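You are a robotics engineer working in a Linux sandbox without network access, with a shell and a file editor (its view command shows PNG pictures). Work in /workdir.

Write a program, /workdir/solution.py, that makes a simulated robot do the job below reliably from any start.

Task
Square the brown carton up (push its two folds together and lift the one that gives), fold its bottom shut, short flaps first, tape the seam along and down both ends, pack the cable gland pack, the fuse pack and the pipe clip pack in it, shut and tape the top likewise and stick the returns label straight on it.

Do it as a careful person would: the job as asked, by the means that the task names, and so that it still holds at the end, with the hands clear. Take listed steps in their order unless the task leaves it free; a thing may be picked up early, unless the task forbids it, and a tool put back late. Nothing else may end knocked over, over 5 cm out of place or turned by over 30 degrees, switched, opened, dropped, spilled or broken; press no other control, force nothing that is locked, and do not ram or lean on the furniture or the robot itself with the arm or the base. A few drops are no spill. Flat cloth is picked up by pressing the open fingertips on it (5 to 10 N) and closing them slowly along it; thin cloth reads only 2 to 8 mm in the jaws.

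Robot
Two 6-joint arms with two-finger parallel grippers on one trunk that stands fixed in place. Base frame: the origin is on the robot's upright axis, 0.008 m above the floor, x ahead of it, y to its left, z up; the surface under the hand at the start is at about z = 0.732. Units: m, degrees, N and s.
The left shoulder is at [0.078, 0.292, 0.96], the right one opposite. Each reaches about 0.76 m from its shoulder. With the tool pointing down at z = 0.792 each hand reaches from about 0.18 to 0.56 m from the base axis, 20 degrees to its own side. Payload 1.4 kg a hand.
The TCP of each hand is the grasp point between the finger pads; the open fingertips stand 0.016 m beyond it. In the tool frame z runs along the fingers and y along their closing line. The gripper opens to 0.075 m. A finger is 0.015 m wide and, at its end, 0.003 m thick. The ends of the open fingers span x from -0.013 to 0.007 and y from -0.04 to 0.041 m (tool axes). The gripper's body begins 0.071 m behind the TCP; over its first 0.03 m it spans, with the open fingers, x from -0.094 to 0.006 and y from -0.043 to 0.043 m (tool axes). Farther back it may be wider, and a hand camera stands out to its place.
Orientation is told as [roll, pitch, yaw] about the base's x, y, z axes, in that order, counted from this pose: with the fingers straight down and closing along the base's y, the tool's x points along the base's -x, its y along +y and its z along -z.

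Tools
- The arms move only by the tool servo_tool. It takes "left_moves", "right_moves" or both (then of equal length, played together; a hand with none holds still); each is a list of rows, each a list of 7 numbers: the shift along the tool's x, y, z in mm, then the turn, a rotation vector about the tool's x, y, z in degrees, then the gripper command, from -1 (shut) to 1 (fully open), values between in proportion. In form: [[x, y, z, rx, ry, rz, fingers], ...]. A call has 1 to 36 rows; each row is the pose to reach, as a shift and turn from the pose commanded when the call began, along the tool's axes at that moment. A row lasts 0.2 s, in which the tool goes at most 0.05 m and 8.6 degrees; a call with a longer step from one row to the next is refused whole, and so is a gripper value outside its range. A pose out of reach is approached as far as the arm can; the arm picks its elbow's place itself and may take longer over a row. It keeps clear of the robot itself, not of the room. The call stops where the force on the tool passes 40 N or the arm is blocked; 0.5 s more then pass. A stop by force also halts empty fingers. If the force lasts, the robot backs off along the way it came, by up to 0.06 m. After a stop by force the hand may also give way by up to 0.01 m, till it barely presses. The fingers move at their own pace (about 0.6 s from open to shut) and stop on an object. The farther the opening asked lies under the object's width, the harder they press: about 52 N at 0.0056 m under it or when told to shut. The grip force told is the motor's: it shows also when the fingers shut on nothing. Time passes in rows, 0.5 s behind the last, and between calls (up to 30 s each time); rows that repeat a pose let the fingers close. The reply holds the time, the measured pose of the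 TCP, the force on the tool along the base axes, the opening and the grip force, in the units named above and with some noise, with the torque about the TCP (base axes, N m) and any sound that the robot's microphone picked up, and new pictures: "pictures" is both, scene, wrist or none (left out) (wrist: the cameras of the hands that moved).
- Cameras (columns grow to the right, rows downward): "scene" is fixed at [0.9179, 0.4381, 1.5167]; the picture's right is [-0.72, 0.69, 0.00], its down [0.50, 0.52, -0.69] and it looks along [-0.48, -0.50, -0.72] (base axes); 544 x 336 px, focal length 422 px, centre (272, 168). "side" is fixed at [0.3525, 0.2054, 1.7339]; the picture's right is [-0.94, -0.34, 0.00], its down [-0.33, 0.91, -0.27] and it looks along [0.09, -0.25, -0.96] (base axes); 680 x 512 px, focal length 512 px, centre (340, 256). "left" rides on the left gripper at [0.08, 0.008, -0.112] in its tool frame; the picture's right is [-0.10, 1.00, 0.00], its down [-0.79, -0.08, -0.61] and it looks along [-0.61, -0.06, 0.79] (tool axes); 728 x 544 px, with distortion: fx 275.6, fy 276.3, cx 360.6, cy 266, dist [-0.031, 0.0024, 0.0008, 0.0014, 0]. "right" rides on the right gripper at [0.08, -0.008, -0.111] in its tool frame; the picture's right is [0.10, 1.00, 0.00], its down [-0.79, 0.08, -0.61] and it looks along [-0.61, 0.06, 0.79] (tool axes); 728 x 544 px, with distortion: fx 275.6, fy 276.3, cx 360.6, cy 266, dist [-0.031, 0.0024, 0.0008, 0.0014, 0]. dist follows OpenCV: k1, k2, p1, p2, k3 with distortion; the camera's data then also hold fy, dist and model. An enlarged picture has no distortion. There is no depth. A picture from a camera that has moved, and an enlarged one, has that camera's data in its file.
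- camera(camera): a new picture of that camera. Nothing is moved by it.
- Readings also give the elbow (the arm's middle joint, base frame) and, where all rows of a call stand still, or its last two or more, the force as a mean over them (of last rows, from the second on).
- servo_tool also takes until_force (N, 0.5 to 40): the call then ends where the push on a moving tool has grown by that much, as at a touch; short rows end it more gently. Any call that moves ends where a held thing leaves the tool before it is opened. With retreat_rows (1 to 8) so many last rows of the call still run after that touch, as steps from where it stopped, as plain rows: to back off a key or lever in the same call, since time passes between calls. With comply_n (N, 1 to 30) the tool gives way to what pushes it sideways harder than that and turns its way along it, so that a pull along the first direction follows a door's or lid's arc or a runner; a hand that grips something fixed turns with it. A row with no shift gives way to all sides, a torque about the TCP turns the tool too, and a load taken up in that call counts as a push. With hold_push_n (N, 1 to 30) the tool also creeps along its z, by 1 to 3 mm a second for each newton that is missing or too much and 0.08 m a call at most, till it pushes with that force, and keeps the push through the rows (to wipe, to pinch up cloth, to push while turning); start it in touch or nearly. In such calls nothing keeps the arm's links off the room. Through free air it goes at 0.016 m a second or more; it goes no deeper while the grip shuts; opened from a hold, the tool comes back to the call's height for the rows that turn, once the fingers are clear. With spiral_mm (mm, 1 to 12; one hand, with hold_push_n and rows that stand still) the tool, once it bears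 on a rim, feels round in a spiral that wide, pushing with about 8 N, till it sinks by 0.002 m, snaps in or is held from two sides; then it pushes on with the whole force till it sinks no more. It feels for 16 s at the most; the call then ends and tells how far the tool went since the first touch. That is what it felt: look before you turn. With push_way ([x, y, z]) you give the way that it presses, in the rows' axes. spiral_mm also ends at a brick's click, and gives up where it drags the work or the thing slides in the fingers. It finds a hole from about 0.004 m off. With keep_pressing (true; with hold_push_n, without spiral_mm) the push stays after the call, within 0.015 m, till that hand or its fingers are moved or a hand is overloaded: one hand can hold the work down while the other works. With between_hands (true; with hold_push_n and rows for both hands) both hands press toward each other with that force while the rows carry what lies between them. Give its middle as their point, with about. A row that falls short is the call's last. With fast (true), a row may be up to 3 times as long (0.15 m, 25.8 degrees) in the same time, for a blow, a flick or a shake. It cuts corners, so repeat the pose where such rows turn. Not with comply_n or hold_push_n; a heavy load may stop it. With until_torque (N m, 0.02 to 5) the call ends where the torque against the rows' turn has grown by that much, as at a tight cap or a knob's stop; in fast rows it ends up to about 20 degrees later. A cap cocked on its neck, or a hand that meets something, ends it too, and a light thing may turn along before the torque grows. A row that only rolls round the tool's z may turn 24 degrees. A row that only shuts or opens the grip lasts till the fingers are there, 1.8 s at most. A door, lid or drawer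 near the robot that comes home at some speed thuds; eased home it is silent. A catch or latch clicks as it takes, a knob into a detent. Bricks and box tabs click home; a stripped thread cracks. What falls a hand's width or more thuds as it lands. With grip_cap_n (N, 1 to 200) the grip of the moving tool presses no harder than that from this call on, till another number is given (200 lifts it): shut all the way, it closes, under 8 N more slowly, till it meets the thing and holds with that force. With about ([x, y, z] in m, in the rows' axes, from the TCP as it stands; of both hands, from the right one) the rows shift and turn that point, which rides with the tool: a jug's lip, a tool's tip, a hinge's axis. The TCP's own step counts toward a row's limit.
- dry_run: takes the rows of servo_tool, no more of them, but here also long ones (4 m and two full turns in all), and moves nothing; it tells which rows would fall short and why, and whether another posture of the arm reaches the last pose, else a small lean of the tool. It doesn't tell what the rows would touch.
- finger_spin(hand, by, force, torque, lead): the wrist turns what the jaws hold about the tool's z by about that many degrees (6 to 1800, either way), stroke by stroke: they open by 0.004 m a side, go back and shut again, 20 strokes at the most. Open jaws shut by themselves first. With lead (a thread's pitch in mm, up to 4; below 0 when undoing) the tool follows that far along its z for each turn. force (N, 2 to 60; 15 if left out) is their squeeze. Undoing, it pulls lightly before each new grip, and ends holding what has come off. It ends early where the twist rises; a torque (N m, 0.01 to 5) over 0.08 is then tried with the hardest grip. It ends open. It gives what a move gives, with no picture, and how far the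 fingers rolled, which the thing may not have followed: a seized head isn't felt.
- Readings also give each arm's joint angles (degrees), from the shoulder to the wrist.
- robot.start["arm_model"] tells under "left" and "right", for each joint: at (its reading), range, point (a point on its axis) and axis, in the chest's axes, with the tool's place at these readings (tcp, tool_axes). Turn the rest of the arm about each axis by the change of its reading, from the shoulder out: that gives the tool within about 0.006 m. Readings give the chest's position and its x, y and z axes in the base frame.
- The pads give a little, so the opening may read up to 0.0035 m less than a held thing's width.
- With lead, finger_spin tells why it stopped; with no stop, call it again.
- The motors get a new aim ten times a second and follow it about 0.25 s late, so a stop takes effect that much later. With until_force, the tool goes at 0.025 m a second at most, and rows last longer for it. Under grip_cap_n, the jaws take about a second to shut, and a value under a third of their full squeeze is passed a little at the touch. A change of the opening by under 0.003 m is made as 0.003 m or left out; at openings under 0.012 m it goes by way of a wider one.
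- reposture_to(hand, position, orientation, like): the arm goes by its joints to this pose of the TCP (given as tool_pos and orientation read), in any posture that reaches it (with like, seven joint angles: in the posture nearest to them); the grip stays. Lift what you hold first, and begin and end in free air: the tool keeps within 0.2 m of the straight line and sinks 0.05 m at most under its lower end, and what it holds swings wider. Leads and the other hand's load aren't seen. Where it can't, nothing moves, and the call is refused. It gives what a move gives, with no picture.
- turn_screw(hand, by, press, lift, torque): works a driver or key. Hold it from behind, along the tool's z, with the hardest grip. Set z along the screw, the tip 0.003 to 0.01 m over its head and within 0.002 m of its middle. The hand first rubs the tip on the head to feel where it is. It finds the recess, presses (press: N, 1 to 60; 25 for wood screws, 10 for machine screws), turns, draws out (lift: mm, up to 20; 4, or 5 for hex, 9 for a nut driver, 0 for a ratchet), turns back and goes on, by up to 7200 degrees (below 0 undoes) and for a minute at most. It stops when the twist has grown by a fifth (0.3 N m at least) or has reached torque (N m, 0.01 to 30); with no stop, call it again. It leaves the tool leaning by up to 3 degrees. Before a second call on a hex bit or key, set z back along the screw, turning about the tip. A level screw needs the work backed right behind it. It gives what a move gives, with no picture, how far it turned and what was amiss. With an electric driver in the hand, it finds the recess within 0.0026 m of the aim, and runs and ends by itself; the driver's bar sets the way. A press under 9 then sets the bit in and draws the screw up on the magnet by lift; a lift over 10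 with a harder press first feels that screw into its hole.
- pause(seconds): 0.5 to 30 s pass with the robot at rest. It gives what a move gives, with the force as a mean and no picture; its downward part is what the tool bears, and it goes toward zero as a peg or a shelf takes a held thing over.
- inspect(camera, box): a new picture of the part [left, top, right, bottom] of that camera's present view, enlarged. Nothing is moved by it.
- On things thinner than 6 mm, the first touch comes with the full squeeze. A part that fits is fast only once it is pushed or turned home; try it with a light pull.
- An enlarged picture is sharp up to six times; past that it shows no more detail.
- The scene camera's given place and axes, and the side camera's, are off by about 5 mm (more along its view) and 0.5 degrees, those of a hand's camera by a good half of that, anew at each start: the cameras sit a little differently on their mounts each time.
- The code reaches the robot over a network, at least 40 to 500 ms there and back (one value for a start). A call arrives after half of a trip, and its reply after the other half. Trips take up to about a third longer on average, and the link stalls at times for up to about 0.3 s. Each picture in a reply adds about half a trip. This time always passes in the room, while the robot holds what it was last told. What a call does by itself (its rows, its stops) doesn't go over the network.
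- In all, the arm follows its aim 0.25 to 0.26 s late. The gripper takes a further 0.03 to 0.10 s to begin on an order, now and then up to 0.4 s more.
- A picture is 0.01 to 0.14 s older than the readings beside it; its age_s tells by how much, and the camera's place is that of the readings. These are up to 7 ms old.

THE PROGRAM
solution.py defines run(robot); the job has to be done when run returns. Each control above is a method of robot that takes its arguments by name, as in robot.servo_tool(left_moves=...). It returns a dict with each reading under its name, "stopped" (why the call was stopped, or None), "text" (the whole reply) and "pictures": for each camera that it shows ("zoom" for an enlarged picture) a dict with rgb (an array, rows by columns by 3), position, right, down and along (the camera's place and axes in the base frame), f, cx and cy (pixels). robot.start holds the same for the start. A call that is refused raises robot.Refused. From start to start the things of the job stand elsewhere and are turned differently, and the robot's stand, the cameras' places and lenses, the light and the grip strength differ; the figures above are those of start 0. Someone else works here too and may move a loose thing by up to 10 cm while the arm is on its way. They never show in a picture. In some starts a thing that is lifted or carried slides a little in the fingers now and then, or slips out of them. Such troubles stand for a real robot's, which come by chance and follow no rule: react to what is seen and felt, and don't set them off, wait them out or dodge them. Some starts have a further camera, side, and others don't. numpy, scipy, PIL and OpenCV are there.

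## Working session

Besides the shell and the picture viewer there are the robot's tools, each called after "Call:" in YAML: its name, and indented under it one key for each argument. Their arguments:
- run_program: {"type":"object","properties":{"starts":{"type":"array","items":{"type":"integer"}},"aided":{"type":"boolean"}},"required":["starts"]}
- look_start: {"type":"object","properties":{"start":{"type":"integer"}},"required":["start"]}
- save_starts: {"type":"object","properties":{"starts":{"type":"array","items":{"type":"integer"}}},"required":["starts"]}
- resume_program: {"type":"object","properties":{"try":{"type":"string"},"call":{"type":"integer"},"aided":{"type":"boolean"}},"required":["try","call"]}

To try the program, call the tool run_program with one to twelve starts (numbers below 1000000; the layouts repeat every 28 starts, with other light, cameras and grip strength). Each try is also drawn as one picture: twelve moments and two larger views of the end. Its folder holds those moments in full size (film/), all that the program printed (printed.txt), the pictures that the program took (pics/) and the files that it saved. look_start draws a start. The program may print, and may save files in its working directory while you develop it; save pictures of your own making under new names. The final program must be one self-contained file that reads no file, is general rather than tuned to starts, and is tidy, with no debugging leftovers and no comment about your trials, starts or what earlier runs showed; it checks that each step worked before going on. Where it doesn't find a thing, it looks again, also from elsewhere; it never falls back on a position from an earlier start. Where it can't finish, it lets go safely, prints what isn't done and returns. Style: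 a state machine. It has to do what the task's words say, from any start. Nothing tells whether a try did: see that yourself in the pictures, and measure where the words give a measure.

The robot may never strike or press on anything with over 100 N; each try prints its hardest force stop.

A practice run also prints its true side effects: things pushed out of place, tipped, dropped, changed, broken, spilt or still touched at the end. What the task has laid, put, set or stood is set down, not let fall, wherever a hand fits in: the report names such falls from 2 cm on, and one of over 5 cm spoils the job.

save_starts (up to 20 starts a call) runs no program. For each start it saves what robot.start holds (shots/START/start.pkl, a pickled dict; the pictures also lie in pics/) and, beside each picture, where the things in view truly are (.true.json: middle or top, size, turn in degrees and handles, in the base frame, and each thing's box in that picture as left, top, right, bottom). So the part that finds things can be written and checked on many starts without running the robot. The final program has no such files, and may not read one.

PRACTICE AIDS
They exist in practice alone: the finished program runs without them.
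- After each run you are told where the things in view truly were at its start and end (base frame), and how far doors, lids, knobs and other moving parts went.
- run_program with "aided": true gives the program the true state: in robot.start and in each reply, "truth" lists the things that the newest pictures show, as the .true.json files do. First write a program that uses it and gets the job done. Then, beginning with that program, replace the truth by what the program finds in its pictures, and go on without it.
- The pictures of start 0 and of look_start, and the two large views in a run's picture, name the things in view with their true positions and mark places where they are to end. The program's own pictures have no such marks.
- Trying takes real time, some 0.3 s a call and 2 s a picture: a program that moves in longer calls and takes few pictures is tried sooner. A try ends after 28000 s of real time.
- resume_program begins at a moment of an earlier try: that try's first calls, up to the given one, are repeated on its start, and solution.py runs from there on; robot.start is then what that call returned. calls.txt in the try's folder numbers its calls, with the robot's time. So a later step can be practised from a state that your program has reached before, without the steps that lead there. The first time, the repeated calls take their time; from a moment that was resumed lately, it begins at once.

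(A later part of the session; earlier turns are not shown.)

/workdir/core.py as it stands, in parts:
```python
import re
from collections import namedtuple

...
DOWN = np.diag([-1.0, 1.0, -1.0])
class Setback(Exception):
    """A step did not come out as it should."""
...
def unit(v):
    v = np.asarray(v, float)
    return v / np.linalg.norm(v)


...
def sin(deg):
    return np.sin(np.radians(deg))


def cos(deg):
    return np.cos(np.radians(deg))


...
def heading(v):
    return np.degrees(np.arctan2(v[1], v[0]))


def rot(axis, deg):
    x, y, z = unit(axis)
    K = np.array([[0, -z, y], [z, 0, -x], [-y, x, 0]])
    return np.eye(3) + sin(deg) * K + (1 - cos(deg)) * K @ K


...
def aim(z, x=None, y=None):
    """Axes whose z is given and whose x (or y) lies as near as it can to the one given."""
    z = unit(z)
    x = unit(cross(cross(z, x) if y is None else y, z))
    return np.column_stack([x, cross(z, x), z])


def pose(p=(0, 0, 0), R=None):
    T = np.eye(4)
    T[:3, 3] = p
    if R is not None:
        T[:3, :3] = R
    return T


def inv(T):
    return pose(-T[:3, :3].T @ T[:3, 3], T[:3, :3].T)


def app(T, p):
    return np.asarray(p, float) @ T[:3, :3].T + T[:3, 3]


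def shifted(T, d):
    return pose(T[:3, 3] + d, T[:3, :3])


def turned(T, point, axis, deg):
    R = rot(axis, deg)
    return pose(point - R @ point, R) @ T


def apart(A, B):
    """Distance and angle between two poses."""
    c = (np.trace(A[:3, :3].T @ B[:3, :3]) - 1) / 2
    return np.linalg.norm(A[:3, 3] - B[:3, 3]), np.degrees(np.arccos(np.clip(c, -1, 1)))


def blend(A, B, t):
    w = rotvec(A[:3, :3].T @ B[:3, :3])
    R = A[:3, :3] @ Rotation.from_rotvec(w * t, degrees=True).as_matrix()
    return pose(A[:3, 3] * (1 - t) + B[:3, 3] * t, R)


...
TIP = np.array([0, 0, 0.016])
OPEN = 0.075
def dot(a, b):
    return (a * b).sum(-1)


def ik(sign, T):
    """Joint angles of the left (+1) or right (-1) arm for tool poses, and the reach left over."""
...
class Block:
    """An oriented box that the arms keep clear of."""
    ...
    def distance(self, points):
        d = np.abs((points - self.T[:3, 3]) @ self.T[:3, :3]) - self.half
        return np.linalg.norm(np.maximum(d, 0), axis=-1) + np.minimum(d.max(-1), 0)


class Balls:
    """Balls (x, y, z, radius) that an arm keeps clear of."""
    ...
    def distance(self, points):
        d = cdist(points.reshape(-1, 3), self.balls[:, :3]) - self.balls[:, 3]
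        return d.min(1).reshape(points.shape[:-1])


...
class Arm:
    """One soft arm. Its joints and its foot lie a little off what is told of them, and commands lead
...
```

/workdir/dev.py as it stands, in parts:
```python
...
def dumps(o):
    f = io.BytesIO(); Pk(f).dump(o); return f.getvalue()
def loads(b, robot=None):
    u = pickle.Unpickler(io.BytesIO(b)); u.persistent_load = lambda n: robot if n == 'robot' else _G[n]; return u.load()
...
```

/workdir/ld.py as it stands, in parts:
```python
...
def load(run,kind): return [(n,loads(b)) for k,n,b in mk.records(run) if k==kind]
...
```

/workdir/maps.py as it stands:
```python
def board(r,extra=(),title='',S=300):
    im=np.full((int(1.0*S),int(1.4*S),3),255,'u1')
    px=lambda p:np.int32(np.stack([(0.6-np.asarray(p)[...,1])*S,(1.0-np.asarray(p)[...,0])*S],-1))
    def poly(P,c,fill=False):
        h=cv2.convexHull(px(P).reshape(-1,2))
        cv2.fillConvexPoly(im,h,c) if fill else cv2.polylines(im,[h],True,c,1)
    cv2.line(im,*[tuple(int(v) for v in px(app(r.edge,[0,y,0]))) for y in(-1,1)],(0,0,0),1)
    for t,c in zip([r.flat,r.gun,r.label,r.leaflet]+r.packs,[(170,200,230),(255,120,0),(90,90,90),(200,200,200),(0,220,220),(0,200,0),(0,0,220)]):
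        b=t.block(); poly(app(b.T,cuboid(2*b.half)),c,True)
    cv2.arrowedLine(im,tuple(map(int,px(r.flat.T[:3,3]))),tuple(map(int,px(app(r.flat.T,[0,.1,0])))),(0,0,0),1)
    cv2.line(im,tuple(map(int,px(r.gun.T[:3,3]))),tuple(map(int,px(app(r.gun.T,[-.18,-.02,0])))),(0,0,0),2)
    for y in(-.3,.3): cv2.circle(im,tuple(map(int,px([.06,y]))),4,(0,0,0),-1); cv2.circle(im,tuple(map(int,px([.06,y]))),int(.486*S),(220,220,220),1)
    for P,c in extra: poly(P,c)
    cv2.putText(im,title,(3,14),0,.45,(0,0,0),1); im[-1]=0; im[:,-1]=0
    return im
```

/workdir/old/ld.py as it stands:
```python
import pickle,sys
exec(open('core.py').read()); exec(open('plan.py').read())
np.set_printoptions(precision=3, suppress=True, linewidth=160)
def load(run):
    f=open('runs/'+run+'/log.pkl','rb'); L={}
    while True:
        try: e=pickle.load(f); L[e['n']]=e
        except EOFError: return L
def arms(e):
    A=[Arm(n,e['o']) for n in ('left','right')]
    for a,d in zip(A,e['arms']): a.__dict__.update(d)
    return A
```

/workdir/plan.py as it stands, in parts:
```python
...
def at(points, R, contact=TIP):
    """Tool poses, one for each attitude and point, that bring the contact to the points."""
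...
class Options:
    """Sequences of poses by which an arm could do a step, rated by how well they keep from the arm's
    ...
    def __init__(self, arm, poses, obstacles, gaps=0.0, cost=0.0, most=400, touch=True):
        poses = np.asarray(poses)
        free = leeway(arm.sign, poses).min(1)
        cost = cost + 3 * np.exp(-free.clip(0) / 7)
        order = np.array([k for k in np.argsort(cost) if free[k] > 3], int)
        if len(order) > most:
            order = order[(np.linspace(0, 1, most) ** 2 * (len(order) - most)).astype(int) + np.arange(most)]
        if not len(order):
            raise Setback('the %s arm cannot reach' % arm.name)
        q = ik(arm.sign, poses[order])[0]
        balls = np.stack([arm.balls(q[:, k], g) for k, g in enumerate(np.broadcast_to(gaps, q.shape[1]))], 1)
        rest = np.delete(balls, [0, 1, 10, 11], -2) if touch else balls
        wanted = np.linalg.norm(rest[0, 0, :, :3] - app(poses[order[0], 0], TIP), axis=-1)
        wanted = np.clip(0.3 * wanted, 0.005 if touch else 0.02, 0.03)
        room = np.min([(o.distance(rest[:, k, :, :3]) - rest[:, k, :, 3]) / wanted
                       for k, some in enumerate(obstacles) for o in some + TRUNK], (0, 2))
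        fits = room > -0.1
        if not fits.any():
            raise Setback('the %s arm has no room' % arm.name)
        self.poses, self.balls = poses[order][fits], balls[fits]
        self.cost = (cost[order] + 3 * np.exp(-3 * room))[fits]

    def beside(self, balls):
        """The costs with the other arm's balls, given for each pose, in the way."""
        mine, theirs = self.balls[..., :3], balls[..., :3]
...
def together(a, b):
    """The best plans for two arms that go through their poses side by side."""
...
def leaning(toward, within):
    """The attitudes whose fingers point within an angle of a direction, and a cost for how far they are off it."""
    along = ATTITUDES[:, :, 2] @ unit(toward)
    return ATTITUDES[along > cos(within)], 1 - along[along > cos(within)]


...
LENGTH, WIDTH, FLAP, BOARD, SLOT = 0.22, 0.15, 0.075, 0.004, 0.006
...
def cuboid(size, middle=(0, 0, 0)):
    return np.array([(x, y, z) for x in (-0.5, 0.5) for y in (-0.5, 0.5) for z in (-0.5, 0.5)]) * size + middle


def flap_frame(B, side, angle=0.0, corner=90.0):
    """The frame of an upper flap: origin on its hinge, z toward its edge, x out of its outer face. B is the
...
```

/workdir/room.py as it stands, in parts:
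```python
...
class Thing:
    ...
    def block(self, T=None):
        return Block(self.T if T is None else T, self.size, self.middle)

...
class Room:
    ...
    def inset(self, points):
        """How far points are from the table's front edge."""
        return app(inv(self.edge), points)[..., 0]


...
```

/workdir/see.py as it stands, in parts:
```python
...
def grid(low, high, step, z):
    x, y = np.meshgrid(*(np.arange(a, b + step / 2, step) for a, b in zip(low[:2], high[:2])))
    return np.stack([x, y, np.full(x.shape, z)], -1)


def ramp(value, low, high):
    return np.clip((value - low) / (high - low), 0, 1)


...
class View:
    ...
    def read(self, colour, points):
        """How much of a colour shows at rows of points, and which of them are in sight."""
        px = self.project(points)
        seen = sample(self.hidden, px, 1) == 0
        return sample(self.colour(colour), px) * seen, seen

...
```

View /workdir/v/m.png

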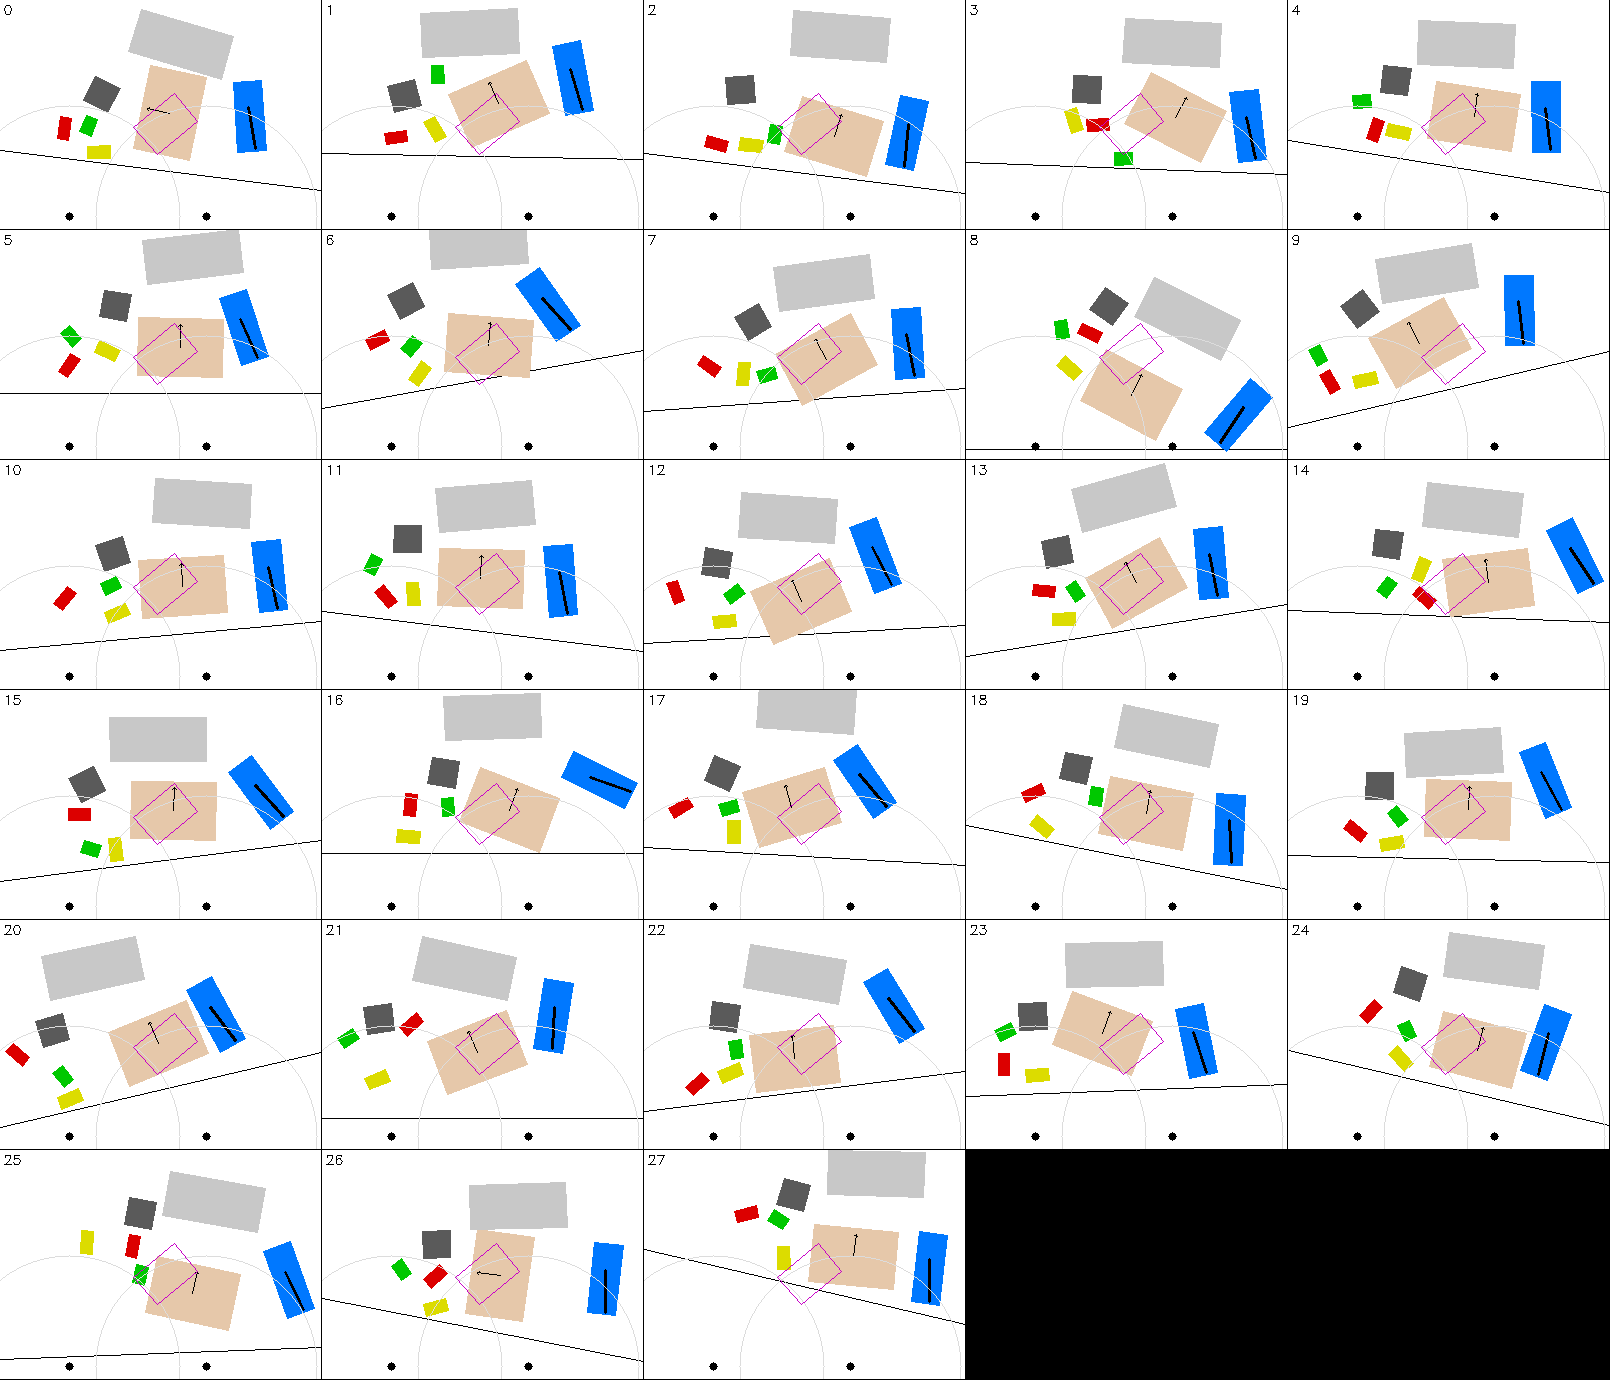

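```bash
cd /workdir && cut -c1-170 runs/017_start22/log.txt | head -50
```

```text
2  l p 372,142,743 e -1,1,0 r 0,-0,0 F -0,-1,-2 g 5 || r p 421,-261,746 e -1,-1,1 r -0,-0,-0 F -0,1,-1 g 15
3     (6, 0) wall 2.0  ('388,18,744', -83.0, 0)
3  l p 376,128,743 e 2,-6,-1 r -2,-0,-0 F 0,-5,-5 g 5 || r p 419,-245,747 e -2,6,0 r 2,0,-0 F -1,5,-5 g 15
4     (10, 0) wall 2.0  ('388,18,744', -83.0, 0)
4  l p 377,127,744 e 3,-7,-0 r -2,-0,-0 F 1,-9,-5 g 4 || r p 418,-244,747 e -3,7,1 r 2,0,-0 F -1,9,-5 g 15
5     (10, 0.02) wall 2.0  ('388,19,750', -84.0, 3)
5  l p 376,127,743 e 3,-6,-1 r -1,-0,-0 F 1,-9,-4 g 4 || r p 416,-243,770 e -5,9,3 r 2,1,-1 F -1,9,1 g 15
6     (14, 0.025) wall 2.0  ('388,19,752', -83.0, 4)
6  l p 377,126,744 e 3,-7,-0 r -2,-0,-0 F 1,-13,-4 g 4 || r p 416,-240,776 e -5,11,5 r 3,1,-1 F -1,12,1 g 14
7     (18, 0.03) wall 17.2  ('388,18,744', -83.0, 0)
7  l p 378,125,744 e 4,-9,-0 r -2,-1,-0 F 2,-16,-3 g 4 || r p 415,-234,787 e -6,17,11 r 4,2,-1 F -2,15,-0 g 14
8 12 l p 378,119,744 e 3,-7,0 r -2,-1,-1 F 2,-13,-0 g 4 || r p 415,-246,775 e -7,9,3 r 0,1,1 F -0,11,3 g 14
8      wall 12.7  ('388,11,744', -84.0, 0)
9 20 l p 377,114,744 e 2,-6,0 r -1,-1,-1 F 1,-9,-2 g 4 || r p 415,-252,788 e -7,4,-3 r -0,2,1 F 0,7,4 g 15
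9      wall 13.7  ('388,6,747', -84.0, 2)
10 35 l p 377,114,743 e -0,6,0 r 1,0,0 F 1,-10,-4 g 4 || r p 418,-246,824 e -3,-0,-4 r -1,0,1 F -0,5,2 g 15
10      wall 15.1  ('389,5,757', -83.0, 7)
11 55 l p 377,114,744 e -2,18,2 r 3,1,1 F 2,-12,-7 g 4 || r p 420,-225,862 e 3,-9,-4 r -1,-1,0 F -1,7,-2 g 25
11      wall 32.1  ('391,5,759', -82.0, 7)
12 70 l p 377,114,744 e -2,18,2 r 4,2,2 F 2,-13,-7 g 5 || r p 411,-176,880 e -1,3,-6 r -0,0,0 F -0,3,-0 g 25
12      wall 64.0  ('392,4,749', -82.0, 2)
13 90 l p 377,96,795 e 0,-12,8 r -3,-1,-1 F -0,-0,3 g 5 || r p 405,-137,887 e -2,4,-4 r 0,0,1 F -0,3,-0 g 25
13      wall 99.3  ('390,-11,772', -83.0, 14)
14 110 l p 378,99,840 e 1,-11,9 r -3,-0,-1 F 0,-1,2 g 5 || r p 400,-98,892 e -3,6,-3 r 0,0,1 F 0,2,1 g 25
14      wall 119.1  ('388,-1,797', -84.0, 26)
15 125 l p 378,96,870 e 0,-11,8 r -2,-1,-1 F 0,0,3 g 5 || r p 396,-69,893 e -3,6,-2 r 1,1,1 F 0,2,1 g 25
15      wall 133.7  ('386,5,813', -84.0, 35)
16 140 l p 373,102,884 e -5,4,-6 r 1,1,0 F 1,-6,2 g 4 || r p 402,-54,894 e 6,-8,-1 r -0,-1,-1 F -1,10,-2 g 25
16      wall 135.0  ('382,18,820', -83.0, 39)
18 120 l p 380,104,832 e 3,-6,7 r -2,-1,-1 F 1,-2,-0 g 5 || r p 397,-72,895 e -3,4,2 r 0,-0,1 F -0,0,0 g 25
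18      wall 126.5  ('391,2,797', -83.0, 23)
19 95 l p 377,96,744 e -1,1,3 r -0,0,0 F 1,-4,-4 g 5 || r p 402,-112,891 e -2,2,-2 r 0,0,0 F -0,-1,-0 g 25
19      wall 94.9  ('394,-16,746', -82.0, 1)
20 85 l p 377,96,744 e -1,1,3 r -1,1,0 F 0,-3,-5 g 5 || r p 406,-139,893 e -2,1,-0 r 0,0,0 F -0,-1,0 g 25
20      wall 83.4  ('394,-16,746', -82.0, 1)
21      wall 81.2  ('394,-17,744', -82.0, 0)
22      wall 81.2  ('394,-17,744', -82.0, 0)
```

```bash
cd /workdir && export OMP_NUM_THREADS=1 && python3 - <<'E'
s=open('plan.py').read()
s=s.replace("""        self.cost = (cost[order] + 3 * np.exp(-3 * room))[fits]
""","""        self.cost = (cost[order] + 3 * np.exp(-3 * room))[fits]
        self.rating = np.full(len(poses), np.inf)
        self.rating[order[fits]] = self.cost
""")
s+='''

def carton_hull(B, corner=90.0):
    """One block round the carton with all its flaps open."""
    return Block(B, (0.228 + WIDTH * abs(cos(corner)), 0.008 + WIDTH * sin(corner), 0.253))


def rim(length, width, z=0.0):
    """Points all round a rectangle."""
    t = np.linspace(-0.5, 0.5, 9)
    return np.array([p for a in t for b in (-0.5, 0.5) for p in ((a * length, b * width, z), (b * length, a * width, z))])


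def spacing(poses, points, obstacles):
    """How far the points of a thing keep from the obstacles at each of its poses."""
    placed = np.swapaxes(poses[..., :3, :3] @ points.T, -1, -2) + poses[..., None, :3, 3]
    return np.min([o.distance(placed).min(-1) for o in obstacles], 0)


def places(xs, ys, yaws, z):
    return np.array([pose((x, y, z), R) for R in [rot(Z, yaw) for yaw in yaws] for x in xs for y in ys])
'''
open('plan.py','w').write(s)
E
cat > step1.py <<'E'


# ---------------------------------------------------------------- squaring: poses and plans

def at_folds(corner, roll=0.0, foot=0.035, off=0.0, up=0.0):
    """The two tools at the folds of the opening carton, in the frame of the flat one. The carton is opened by
    `corner` and rolled about its lowest hinge, which lies at `foot`. While it is flat the trailing fingers stand
    on the table, which puts the leading ones at the height of the folds."""
    hinge = np.array([foot, 0, BOARD + up])
    folds = hinge + LENGTH * (sin(roll) * Z - cos(roll) * X), hinge + WIDTH * (cos(corner - roll) * X + sin(corner - roll) * Z)
    across = unit(folds[1] - folds[0])
    leans = np.interp(corner, [30, 70, 140], [20, 35, 48]), np.interp(corner, [0, 70, 140], [25, 50, 58])
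    leads = 0.005, np.interp(corner, [20, 70], [0.0105, 0])
    backs = 0.003, np.interp(corner, [20, 70], [0.002, -0.004])
    return [at(fold - s * (back + off) * across, aim(s * sin(lean) * X - cos(lean) * Z, x=-Y), TIP - s * lead * Y)[0]
            for s, fold, lean, lead, back in zip((1, -1), folds, leans, leads, backs)]


def overfold(corner):
    """The roll that keeps the folds level while the carton is folded past square, and where its foot is then."""
    return corner, 0.6 * max(0, corner - 70), np.interp(corner, [70, 140], [0.035, 0.06])


def lying(F, corner=81.0, foot=0.09):
    return F @ pose((foot - 0.11 + 0.075 * cos(corner), 0, BOARD + 0.075 * sin(corner)), rot(X, 90))


def resting(B, table, lift=0.0, ends=(-0.1265, 0.1265)):
    """The carton raised or lowered until it is a given height over the table."""
    return shifted(B, (table + lift - app(B, [(0, y, z) for y in (-0.079, 0.079) for z in ends])[:, 2].min()) * Z)


def stand_path(B, there, table):
    tipped = turned(there, app(there, [0, -0.079, -0.1265]), there[:3, 0], 22)
    return np.array([B] + [resting(blend(B, there, t), table, 0.012) for t in (0.25, 0.4, 0.55, 0.72)] + [tipped, there])


def stand_poses(path, corner, slant):
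    """The tool holds the upper long flap along the path. At both ends it is tilted against the flap, loosely."""
    grip = flap_frame(pose(), 1, 0, corner) @ pose(0.058 * Z, rot(X, slant) @ aim(-Z, x=-Y))
    poses = path @ grip
    poses[0] = turned(poses[0], poses[0, :3, 3], path[0, :3, 0], -20)
    poses[-1, :3, :3] = poses[-2, :3, :3]
    return np.array([shifted(poses[0], 0.05 * path[0, :3, 2]), *poses, poses[-1] @ pose(-0.06 * Z)])


def slide_path(F, there, swerve):
    return np.array([shifted(blend(F, there, t), np.sqrt(4 * t * (1 - t)) * swerve) for t in np.linspace(0, 1, 7)])


def plan_place(room):
    """Where the carton is best stood to be worked on."""
    spots = places(np.arange(0.38, 0.55, 0.01), np.arange(-0.26, -0.03, 0.01), (-42, -46, -50, -54), room.z)
    off = (spots[:, :2, 3] - [0.46, -0.13]) / [0.04, 0.07]
    cost = dot(off, off) + ((heading(spots[:, :, 0].T) + 50) / 6) ** 2
    outline = rim(0.228, 0.158, 0.03)
    for thing, wanted in ((room.leaflet, 0.06), (room.label, 0.08)):
        cost += np.exp((wanted - spacing(spots, outline, [thing.block()])) / 0.02)
    cost += np.exp((0.015 - np.array([room.inset(app(T, outline)).min() for T in spots])) / 0.012)
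    return spots[cost.argmin()]


def plan_layout(arms, room, work):
    """The path along which the flat carton is slid to where it can be squared and stood up; None if it lies there."""
    F = room.flat.T
    spots = np.array([F, *places(work[0, 3] + np.arange(-0.08, 0.07, 0.02), np.arange(-0.24, 0.05, 0.02), range(-110, -59, 10), room.z)])
    things = [thing.block() for thing in [room.leaflet, room.label, room.gun] + room.packs]
    outline = rim(0.374, 0.253, 0.01)
    spots = spots[(spacing(spots, outline, things) > 0.02) & (room.inset(spots[:, :3, 3]) > 0.12) | (spots == F).all((1, 2))]
    around = room.around()
    stages = np.array([at_folds(2, off=0.012), at_folds(70), at_folds(*overfold(135)), at_folds(85, 0, 0.09, 0.03)])
    cost = np.array([1.5 * (T != F).any() + np.dot(apart(T, F), [5, 0.02]) for T in spots])
    for arm, poses in zip(arms, np.swapaxes(stages, 0, 1)):
        cost += Options(arm, spots[:, None] @ poses, [around[1:]] * len(poses), 0.015, most=len(spots), touch=False).rating
    there = shifted(work, 0.1265 * Z)
    for k in np.argsort(cost):
        if np.isfinite(cost[k]):
            path = stand_path(lying(spots[k]), there, room.z)
            cost[k] += np.exp((0.012 - spacing(path, cuboid((0.25, 0.158, 0.253)), around[1:])) / 0.008).sum()
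            try:
                cost[k] += Options(arms[1], [stand_poses(path, 81, a)[::4] for a in (-30, 0, 30)], [around] * 3, 0.05).cost.min()
            except Setback:
                cost[k] = np.inf
    least = min(0.012, spacing(F, outline, things) - 0.002)
    for k in np.argsort(cost)[:np.isfinite(cost).sum()]:
        for swerve in (0, 0.03, 0.06):
            path = slide_path(F, spots[k], -swerve * room.edge[:3, 0])
            if spacing(path, outline, things).min() > least:
                return path, cost[k], cost[0]
    raise Setback('there is no room to square the carton')
E
cat > t.py <<'E'
exec(open('ld.py').read()); exec(open('maps.py').read())
L=loads(open('lay.pkl','rb').read()); d=pickle.load(open('shots/0/start.pkl','rb')); A=[Arm(n,d) for n in('left','right')]
for s,(x,a) in {6:(.3,2),8:(.17,-28),21:(.24,0),25:(.24,-10)}.items(): L[s].edge=pose((x,-.12,L[s].z),rot(Z,a))
L[16].gun.T=pose((.6,-.56,L[16].z),rot(Z,20))
open('lay.pkl','wb').write(dumps(L))
ims=[]
for s,r in L.items():
    t=time.time(); W=plan_place(r); ex=[(app(W,cuboid((.228,.158,0))),(200,0,200))]
    try: P,c,c0=plan_layout(A,r,W); ex.append((app(P[-1],cuboid((.37,.25,0))),(0,120,0))); tx='%.1f (%.1f)'%(c,c0)
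    except Setback as e: tx=str(e)
    ims.append(board(r,ex,f'{s} {tx} {time.time()-t:.0f}s',S=200)[20:-10,10:-10])
cv2.imwrite('v/m.png',np.vstack([np.hstack((ims+[ims[0]*0]*2)[i:i+5]) for i in range(0,28,5)]))
E
python3 t.py
```

```text
(no output)
```

View /workdir/v/m.png

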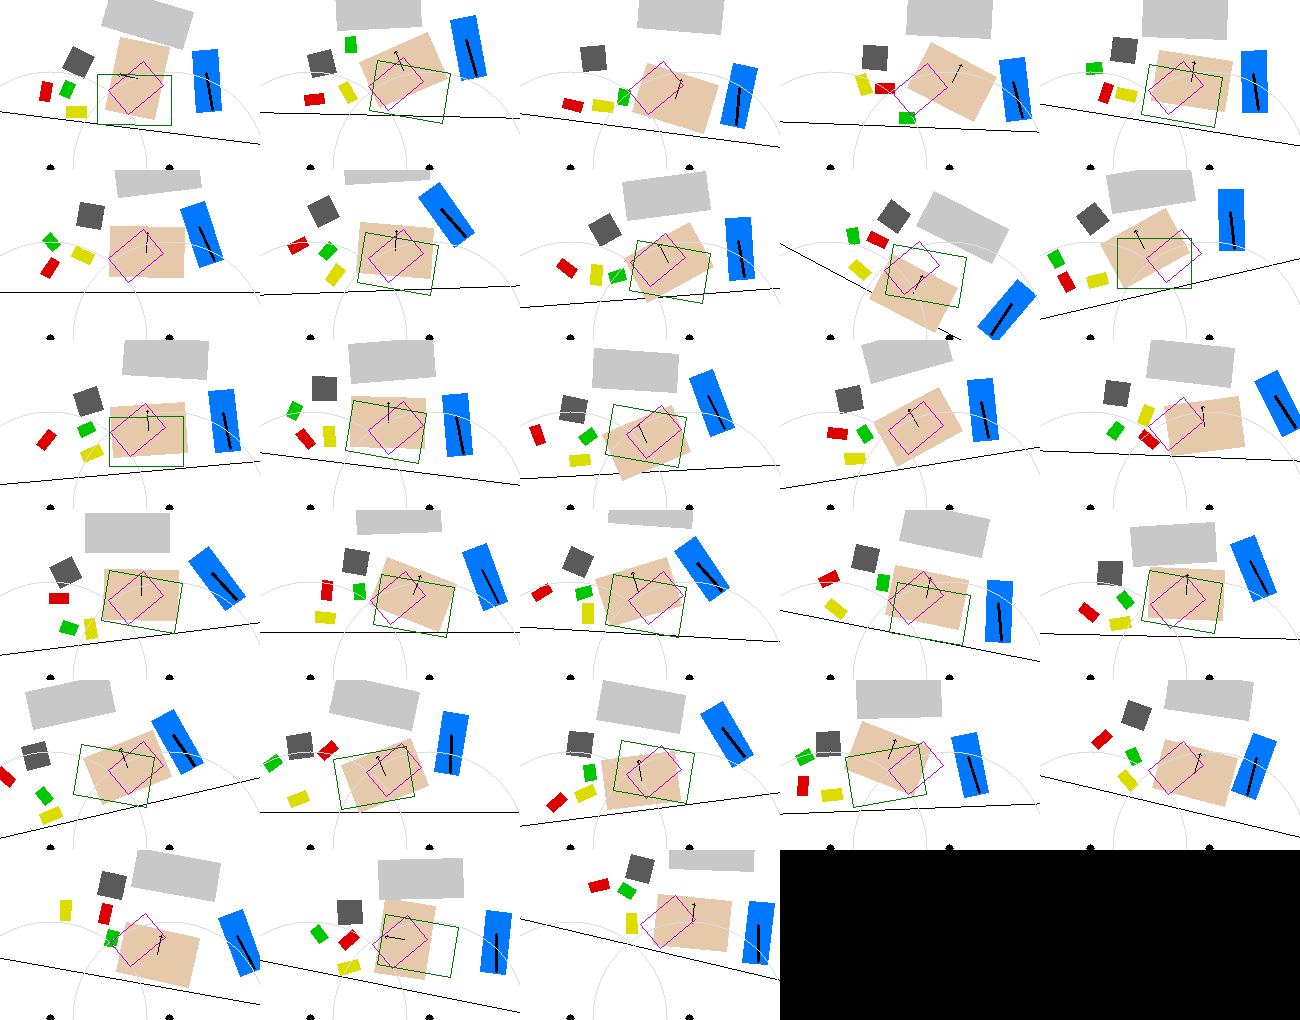

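```bash
cd /workdir && export OMP_NUM_THREADS=1 && cat > step1.py <<'E'


# ---------------------------------------------------------------- taking things up and putting them down

Holds = namedtuple('Holds', 'taken held cost')


def backed(poses, by=0.06):
    return poses @ pose(-by * Z)


def pack_holds(pack):
    """Ways to take a pack across its width. Taken with the jaws askew, it rights itself between them."""
    ways = [(yaw, tilt, roll) for yaw in (0, 180) for tilt in range(-60, 61, 10) for roll in (-20, -10, 0, 10, 20)]
    tip = max(0.006, pack.size[2] - 0.024) * Z
    held = np.array([at(tip, rot(Z, yaw) @ rot(Y, tilt) @ DOWN)[0] for yaw, tilt, _ in ways])
    taken = np.array([shifted(turned(T, tip, X, roll), max(0, 0.04 * sin(abs(roll)) + 0.003 - tip[2]) * Z)
                      for T, (_, _, roll) in zip(held, ways)])
    return Holds(taken, held, np.array([(tilt / 50) ** 2 + (roll / 400 / pack.size[2]) ** 2 for _, tilt, roll in ways]))


def plan_carry(arm, thing, holds, spots, around, gap, cost=0.0):
    """How to take a thing and where of the spots to put it: the tool in its frame, taking and holding, and the spot."""
    def rate(poses, cost):
        return Options(arm, np.stack([backed(poses), poses], 1), [around] * 2, gap, cost).rating

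    taking = rate(thing.T @ holds.taken, holds.cost)
    good = np.flatnonzero(taking < taking.min() + 2.5)
    putting = rate((spots[:, None] @ holds.held[good]).reshape(-1, 4, 4), np.add.outer(cost + np.zeros(len(spots)), taking[good]).ravel())
    spot, k = divmod(putting.argmin(), len(good))
    return holds.taken[good[k]], holds.held[good[k]], spots[spot]


def plan_aside(arm, room, pack, claimed):
    """A plan to put a pack within easy reach and clear of the claimed points."""
    spots = places(np.arange(0.2, 0.62, 0.02), np.arange(0.0, 0.62, 0.02), range(-180, 180, 30), room.z)
    around, outline = room.around(pack), rim(pack.size[0], 0.11, 0.01)
    free = np.minimum(spacing(spots, outline, around[1:] + [Balls(np.insert(claimed, 3, 0.01, 1))]), room.inset(spots[:, :3, 3]) - 0.05)
    good = (free > 0.008) & (np.abs(app(inv(room.leaflet.T), spots[:, :3, 3])[:, 0]) < 0.56)
    return plan_carry(arm, pack, pack_holds(pack), spots[good], around, OPEN, 2 * np.exp(-free[good] / 0.02))


# ---------------------------------------------------------------- squaring the carton and standing it up

def at_folds(corner, roll=0.0, foot=0.035, off=0.0, slants=(0, 0)):
    """The two tools at the folds of the opening carton, in the frame of the flat one. The carton is opened by
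    `corner` and rolled about its lowest hinge, which lies at `foot`. While it is flat the trailing fingers stand
    on the table, which puts the leading ones at the height of the folds."""
    hinge = np.array([foot, 0, BOARD])
    folds = hinge + LENGTH * (sin(roll) * Z - cos(roll) * X), hinge + WIDTH * (cos(corner - roll) * X + sin(corner - roll) * Z)
    across, notched = unit(folds[1] - folds[0]), ramp(corner, 20, 70)
    left = rot(Z, slants[0] / 3) @ rot(X, slants[0]) @ rot(Y, -np.interp(corner, [30, 70, 140], [20, 35, 48]))
    right = rot(X, slants[1]) @ rot(Y, np.interp(corner, [0, 70, 140], [25, 50, 58]))
    return (at(folds[0] - (0.003 + off) * across, left @ aim(-Z, x=-Y), TIP + [0.005, -0.005, 0])[0],
            at(folds[1] + (0.002 - 0.006 * notched + off) * across, right @ aim(-Z, x=-Y), TIP + [0.005, 0.0105 * (1 - notched), 0])[0])


def overfolded(corner):
    """The roll that keeps the folds level while the carton is folded past square, and where its foot is then."""
    return corner, 0.6 * max(0, corner - 70), np.interp(corner, [70, 140], [0.035, 0.06])


def resting(B, table, lift=0.0, ends=(-0.1265, 0.1265)):
    """The carton raised or lowered until it is a given height over the table."""
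    return shifted(B, (table + lift - app(B, [(0, y, z) for y in (-0.079, 0.079) for z in ends])[:, 2].min()) * Z)


def stand_path(B, work):
    there = shifted(work, 0.1265 * Z)
    tipped = turned(there, app(work, -0.079 * Y), work[:3, 0], 22)
    return np.array([B] + [resting(blend(B, there, t), work[2, 3], 0.012) for t in (0.25, 0.4, 0.55, 0.72)] + [tipped, there])


def plan_stand(arm, path, corner, around):
    """The tool holds the upper long flap along the path. At both ends it is tilted against the flap, loosely."""
    ways, slants = [], np.arange(-40, 41, 20)
    for slant in slants:
        poses = path @ flap_frame(pose(), 1, 0, corner) @ pose(0.058 * Z, rot(X, slant) @ aim(-Z, x=-Y))
        poses[0] = turned(poses[0], poses[0, :3, 3], path[0, :3, 0], -20)
        poses[-1, :3, :3] = poses[-2, :3, :3]
        ways.append([shifted(poses[0], 0.05 * path[0, :3, 2]), *poses, backed(poses[-1])])
    cramped = ik(arm.sign, np.array(ways))[0][..., 2].max(1)
    return Options(arm, ways, [around] * len(ways[0]), 0.05, (slants / 60) ** 2 + np.exp((cramped - 130) / 5)).best()


def plan_place(room):
    """Where the carton is best stood to be worked on."""
    spots = places(np.arange(0.38, 0.55, 0.01), np.arange(-0.26, -0.03, 0.01), (-42, -46, -50, -54), room.z)
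    off = (spots[:, :2, 3] - [0.46, -0.13]) / [0.04, 0.07]
    cost = dot(off, off) + ((heading(spots[:, :, 0].T) + 50) / 6) ** 2
    outline = rim(0.228, 0.158, 0.03)
    for thing, wanted in ((room.leaflet, 0.06), (room.label, 0.08)):
        cost += np.exp((wanted - spacing(spots, outline, [thing.block()])) / 0.02)
    cost += np.exp((0.015 - np.array([room.inset(app(T, outline)).min() for T in spots])) / 0.012)
    return spots[cost.argmin()]


def rate_squaring(arms, spots, around):
    """For each place of the flat carton, the cost of squaring it there and the slants of the two tools."""
    slants = np.arange(0, 31, 10)
    stages = np.array([[at_folds(*stage, slants=(slant, slant)) for stage in
                        ((2, 0, 0.035, 0.012), (70,), overfolded(135), (85, 0, 0.09, 0.03))] for slant in slants])
    costs = np.array([Options(arm, (spots[:, None, None] @ stages[:, :, k]).reshape(-1, 4, 4, 4), [around[1:]] * 4, 0.015,
                              np.tile((slants / 22) ** 2, len(spots)), 5000, False).rating.reshape(len(spots), -1)
                      for k, arm in enumerate(arms)])
    return costs.min(2).sum(0), slants[costs.argmin(2)].T


def plan_layout(arms, room, work):
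    """The path along which the flat carton is slid to where it can be squared and stood up (one pose if it lies
    there), and the points of the table that all this claims."""
    F, around = room.flat.T, room.around(*room.packs)
    things = [thing.block() for thing in (room.leaflet, room.label, room.gun)]
    outline = rim(0.374, 0.253, 0.01)
    claim = np.vstack([outline, rim(0.5, 0.08, 0.01)])
    spots = places(work[0, 3] + np.arange(-0.08, 0.07, 0.02), np.arange(-0.24, 0.05, 0.02), range(-110, -59, 10), room.z)
    spots = np.array([F, *spots[(spacing(spots, outline, things) > 0.02) & (room.inset(spots[:, :3, 3]) > 0.12)]])
    cost = rate_squaring(arms, spots, around)[0] + [2 * (T != F).any() + np.dot(apart(T, F), [5, 0.02]) for T in spots]
    cost += sum(spacing(spots, claim, [pack.block()]) < 0.015 for pack in room.packs) / 2
    least, best = min(0.012, spacing(F, outline, things) - 0.002), (np.inf,)
    for k in np.argsort(cost):
        if cost[k] >= best[0]:
            break
        stand = stand_path(spots[k] @ pose((-0.008, 0, 0.078), rot(X, 90)), work)
        slides = [np.array([shifted(blend(F, spots[k], t), -swerve * np.sqrt(4 * t * (1 - t)) * room.edge[:3, 0])
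                            for t in np.linspace(0, 1, 7 if k else 1)]) for swerve in (0, 0.03, 0.06)]
        slides = [path for path in slides if spacing(path, outline, things).min() > least]
        with suppress(Setback):
            total = (cost[k] + plan_stand(arms[1], stand, 81, around).cost
                     + np.exp((0.012 - spacing(stand, cuboid((0.25, 0.158, 0.253)), around[1:])) / 0.008).sum())
            if slides and total < best[0]:
                points = [app(T, outline) for T in slides[0]] + [app(spots[k], claim), app(work, grid((-0.2, -0.12), (0.2, 0.12), 0.04, 0.01))]
                best = total, slides[0], np.vstack([p.reshape(-1, 3) for p in points])
    if len(best) == 1:
        raise Setback('there is no room to square the carton')
    return best[1:]


def plan_slide(arms, path, points, obstacles):
    """Two fingertips on top of something, at points of it, lead it along a path."""
    R, off = leaning(-Z, 55)
    return together(*(Options(arm, at([app(T, point) for T in path], R), [obstacles] * len(path), 0, 2 * off)
                      for arm, point in zip(arms, points)))
E
sed -i 's/^from collections import namedtuple/from collections import namedtuple\nfrom contextlib import suppress/' core.py
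cat > t.py <<'E'
exec(open('ld.py').read()); exec(open('maps.py').read())
L=loads(open('lay.pkl','rb').read()); d=pickle.load(open('shots/0/start.pkl','rb')); A=[Arm(n,d) for n in('left','right')]
ims=[]
for s,r in L.items():
    t=time.time(); W=plan_place(r); ex=[(app(W,cuboid((.228,.158,0))),(200,0,200))]; tx=''
    try:
        P,cl=plan_layout(A,r,W); ex.append((app(P[-1],cuboid((.37,.25,0))),(0,120,0))); c,sl=rate_squaring(A,P[-1:],r.around(*r.packs)); tx='%.1f %s %.0fs'%(c[0],sl[0],time.time()-t)
        for p in r.packs:
            if p.block().distance(cl).min()<.012: ex.append((app(p.T,p.pieces[0]),(0,0,0))); p.T=plan_aside(A[0],r,p,cl)[2]
    except Setback as e: tx+=str(e)
    ims.append(cv2.putText(board(r,ex,S=200)[20:-10,:-20].copy(),f'{s} {tx}',(2,165),0,.45,(0,0,200),1))
cv2.imwrite('v/m.png',np.vstack([np.hstack((ims+[ims[0]*0]*2)[i:i+5]) for i in range(0,28,5)]))
E
python3 t.py
```

```text
(no output)
```

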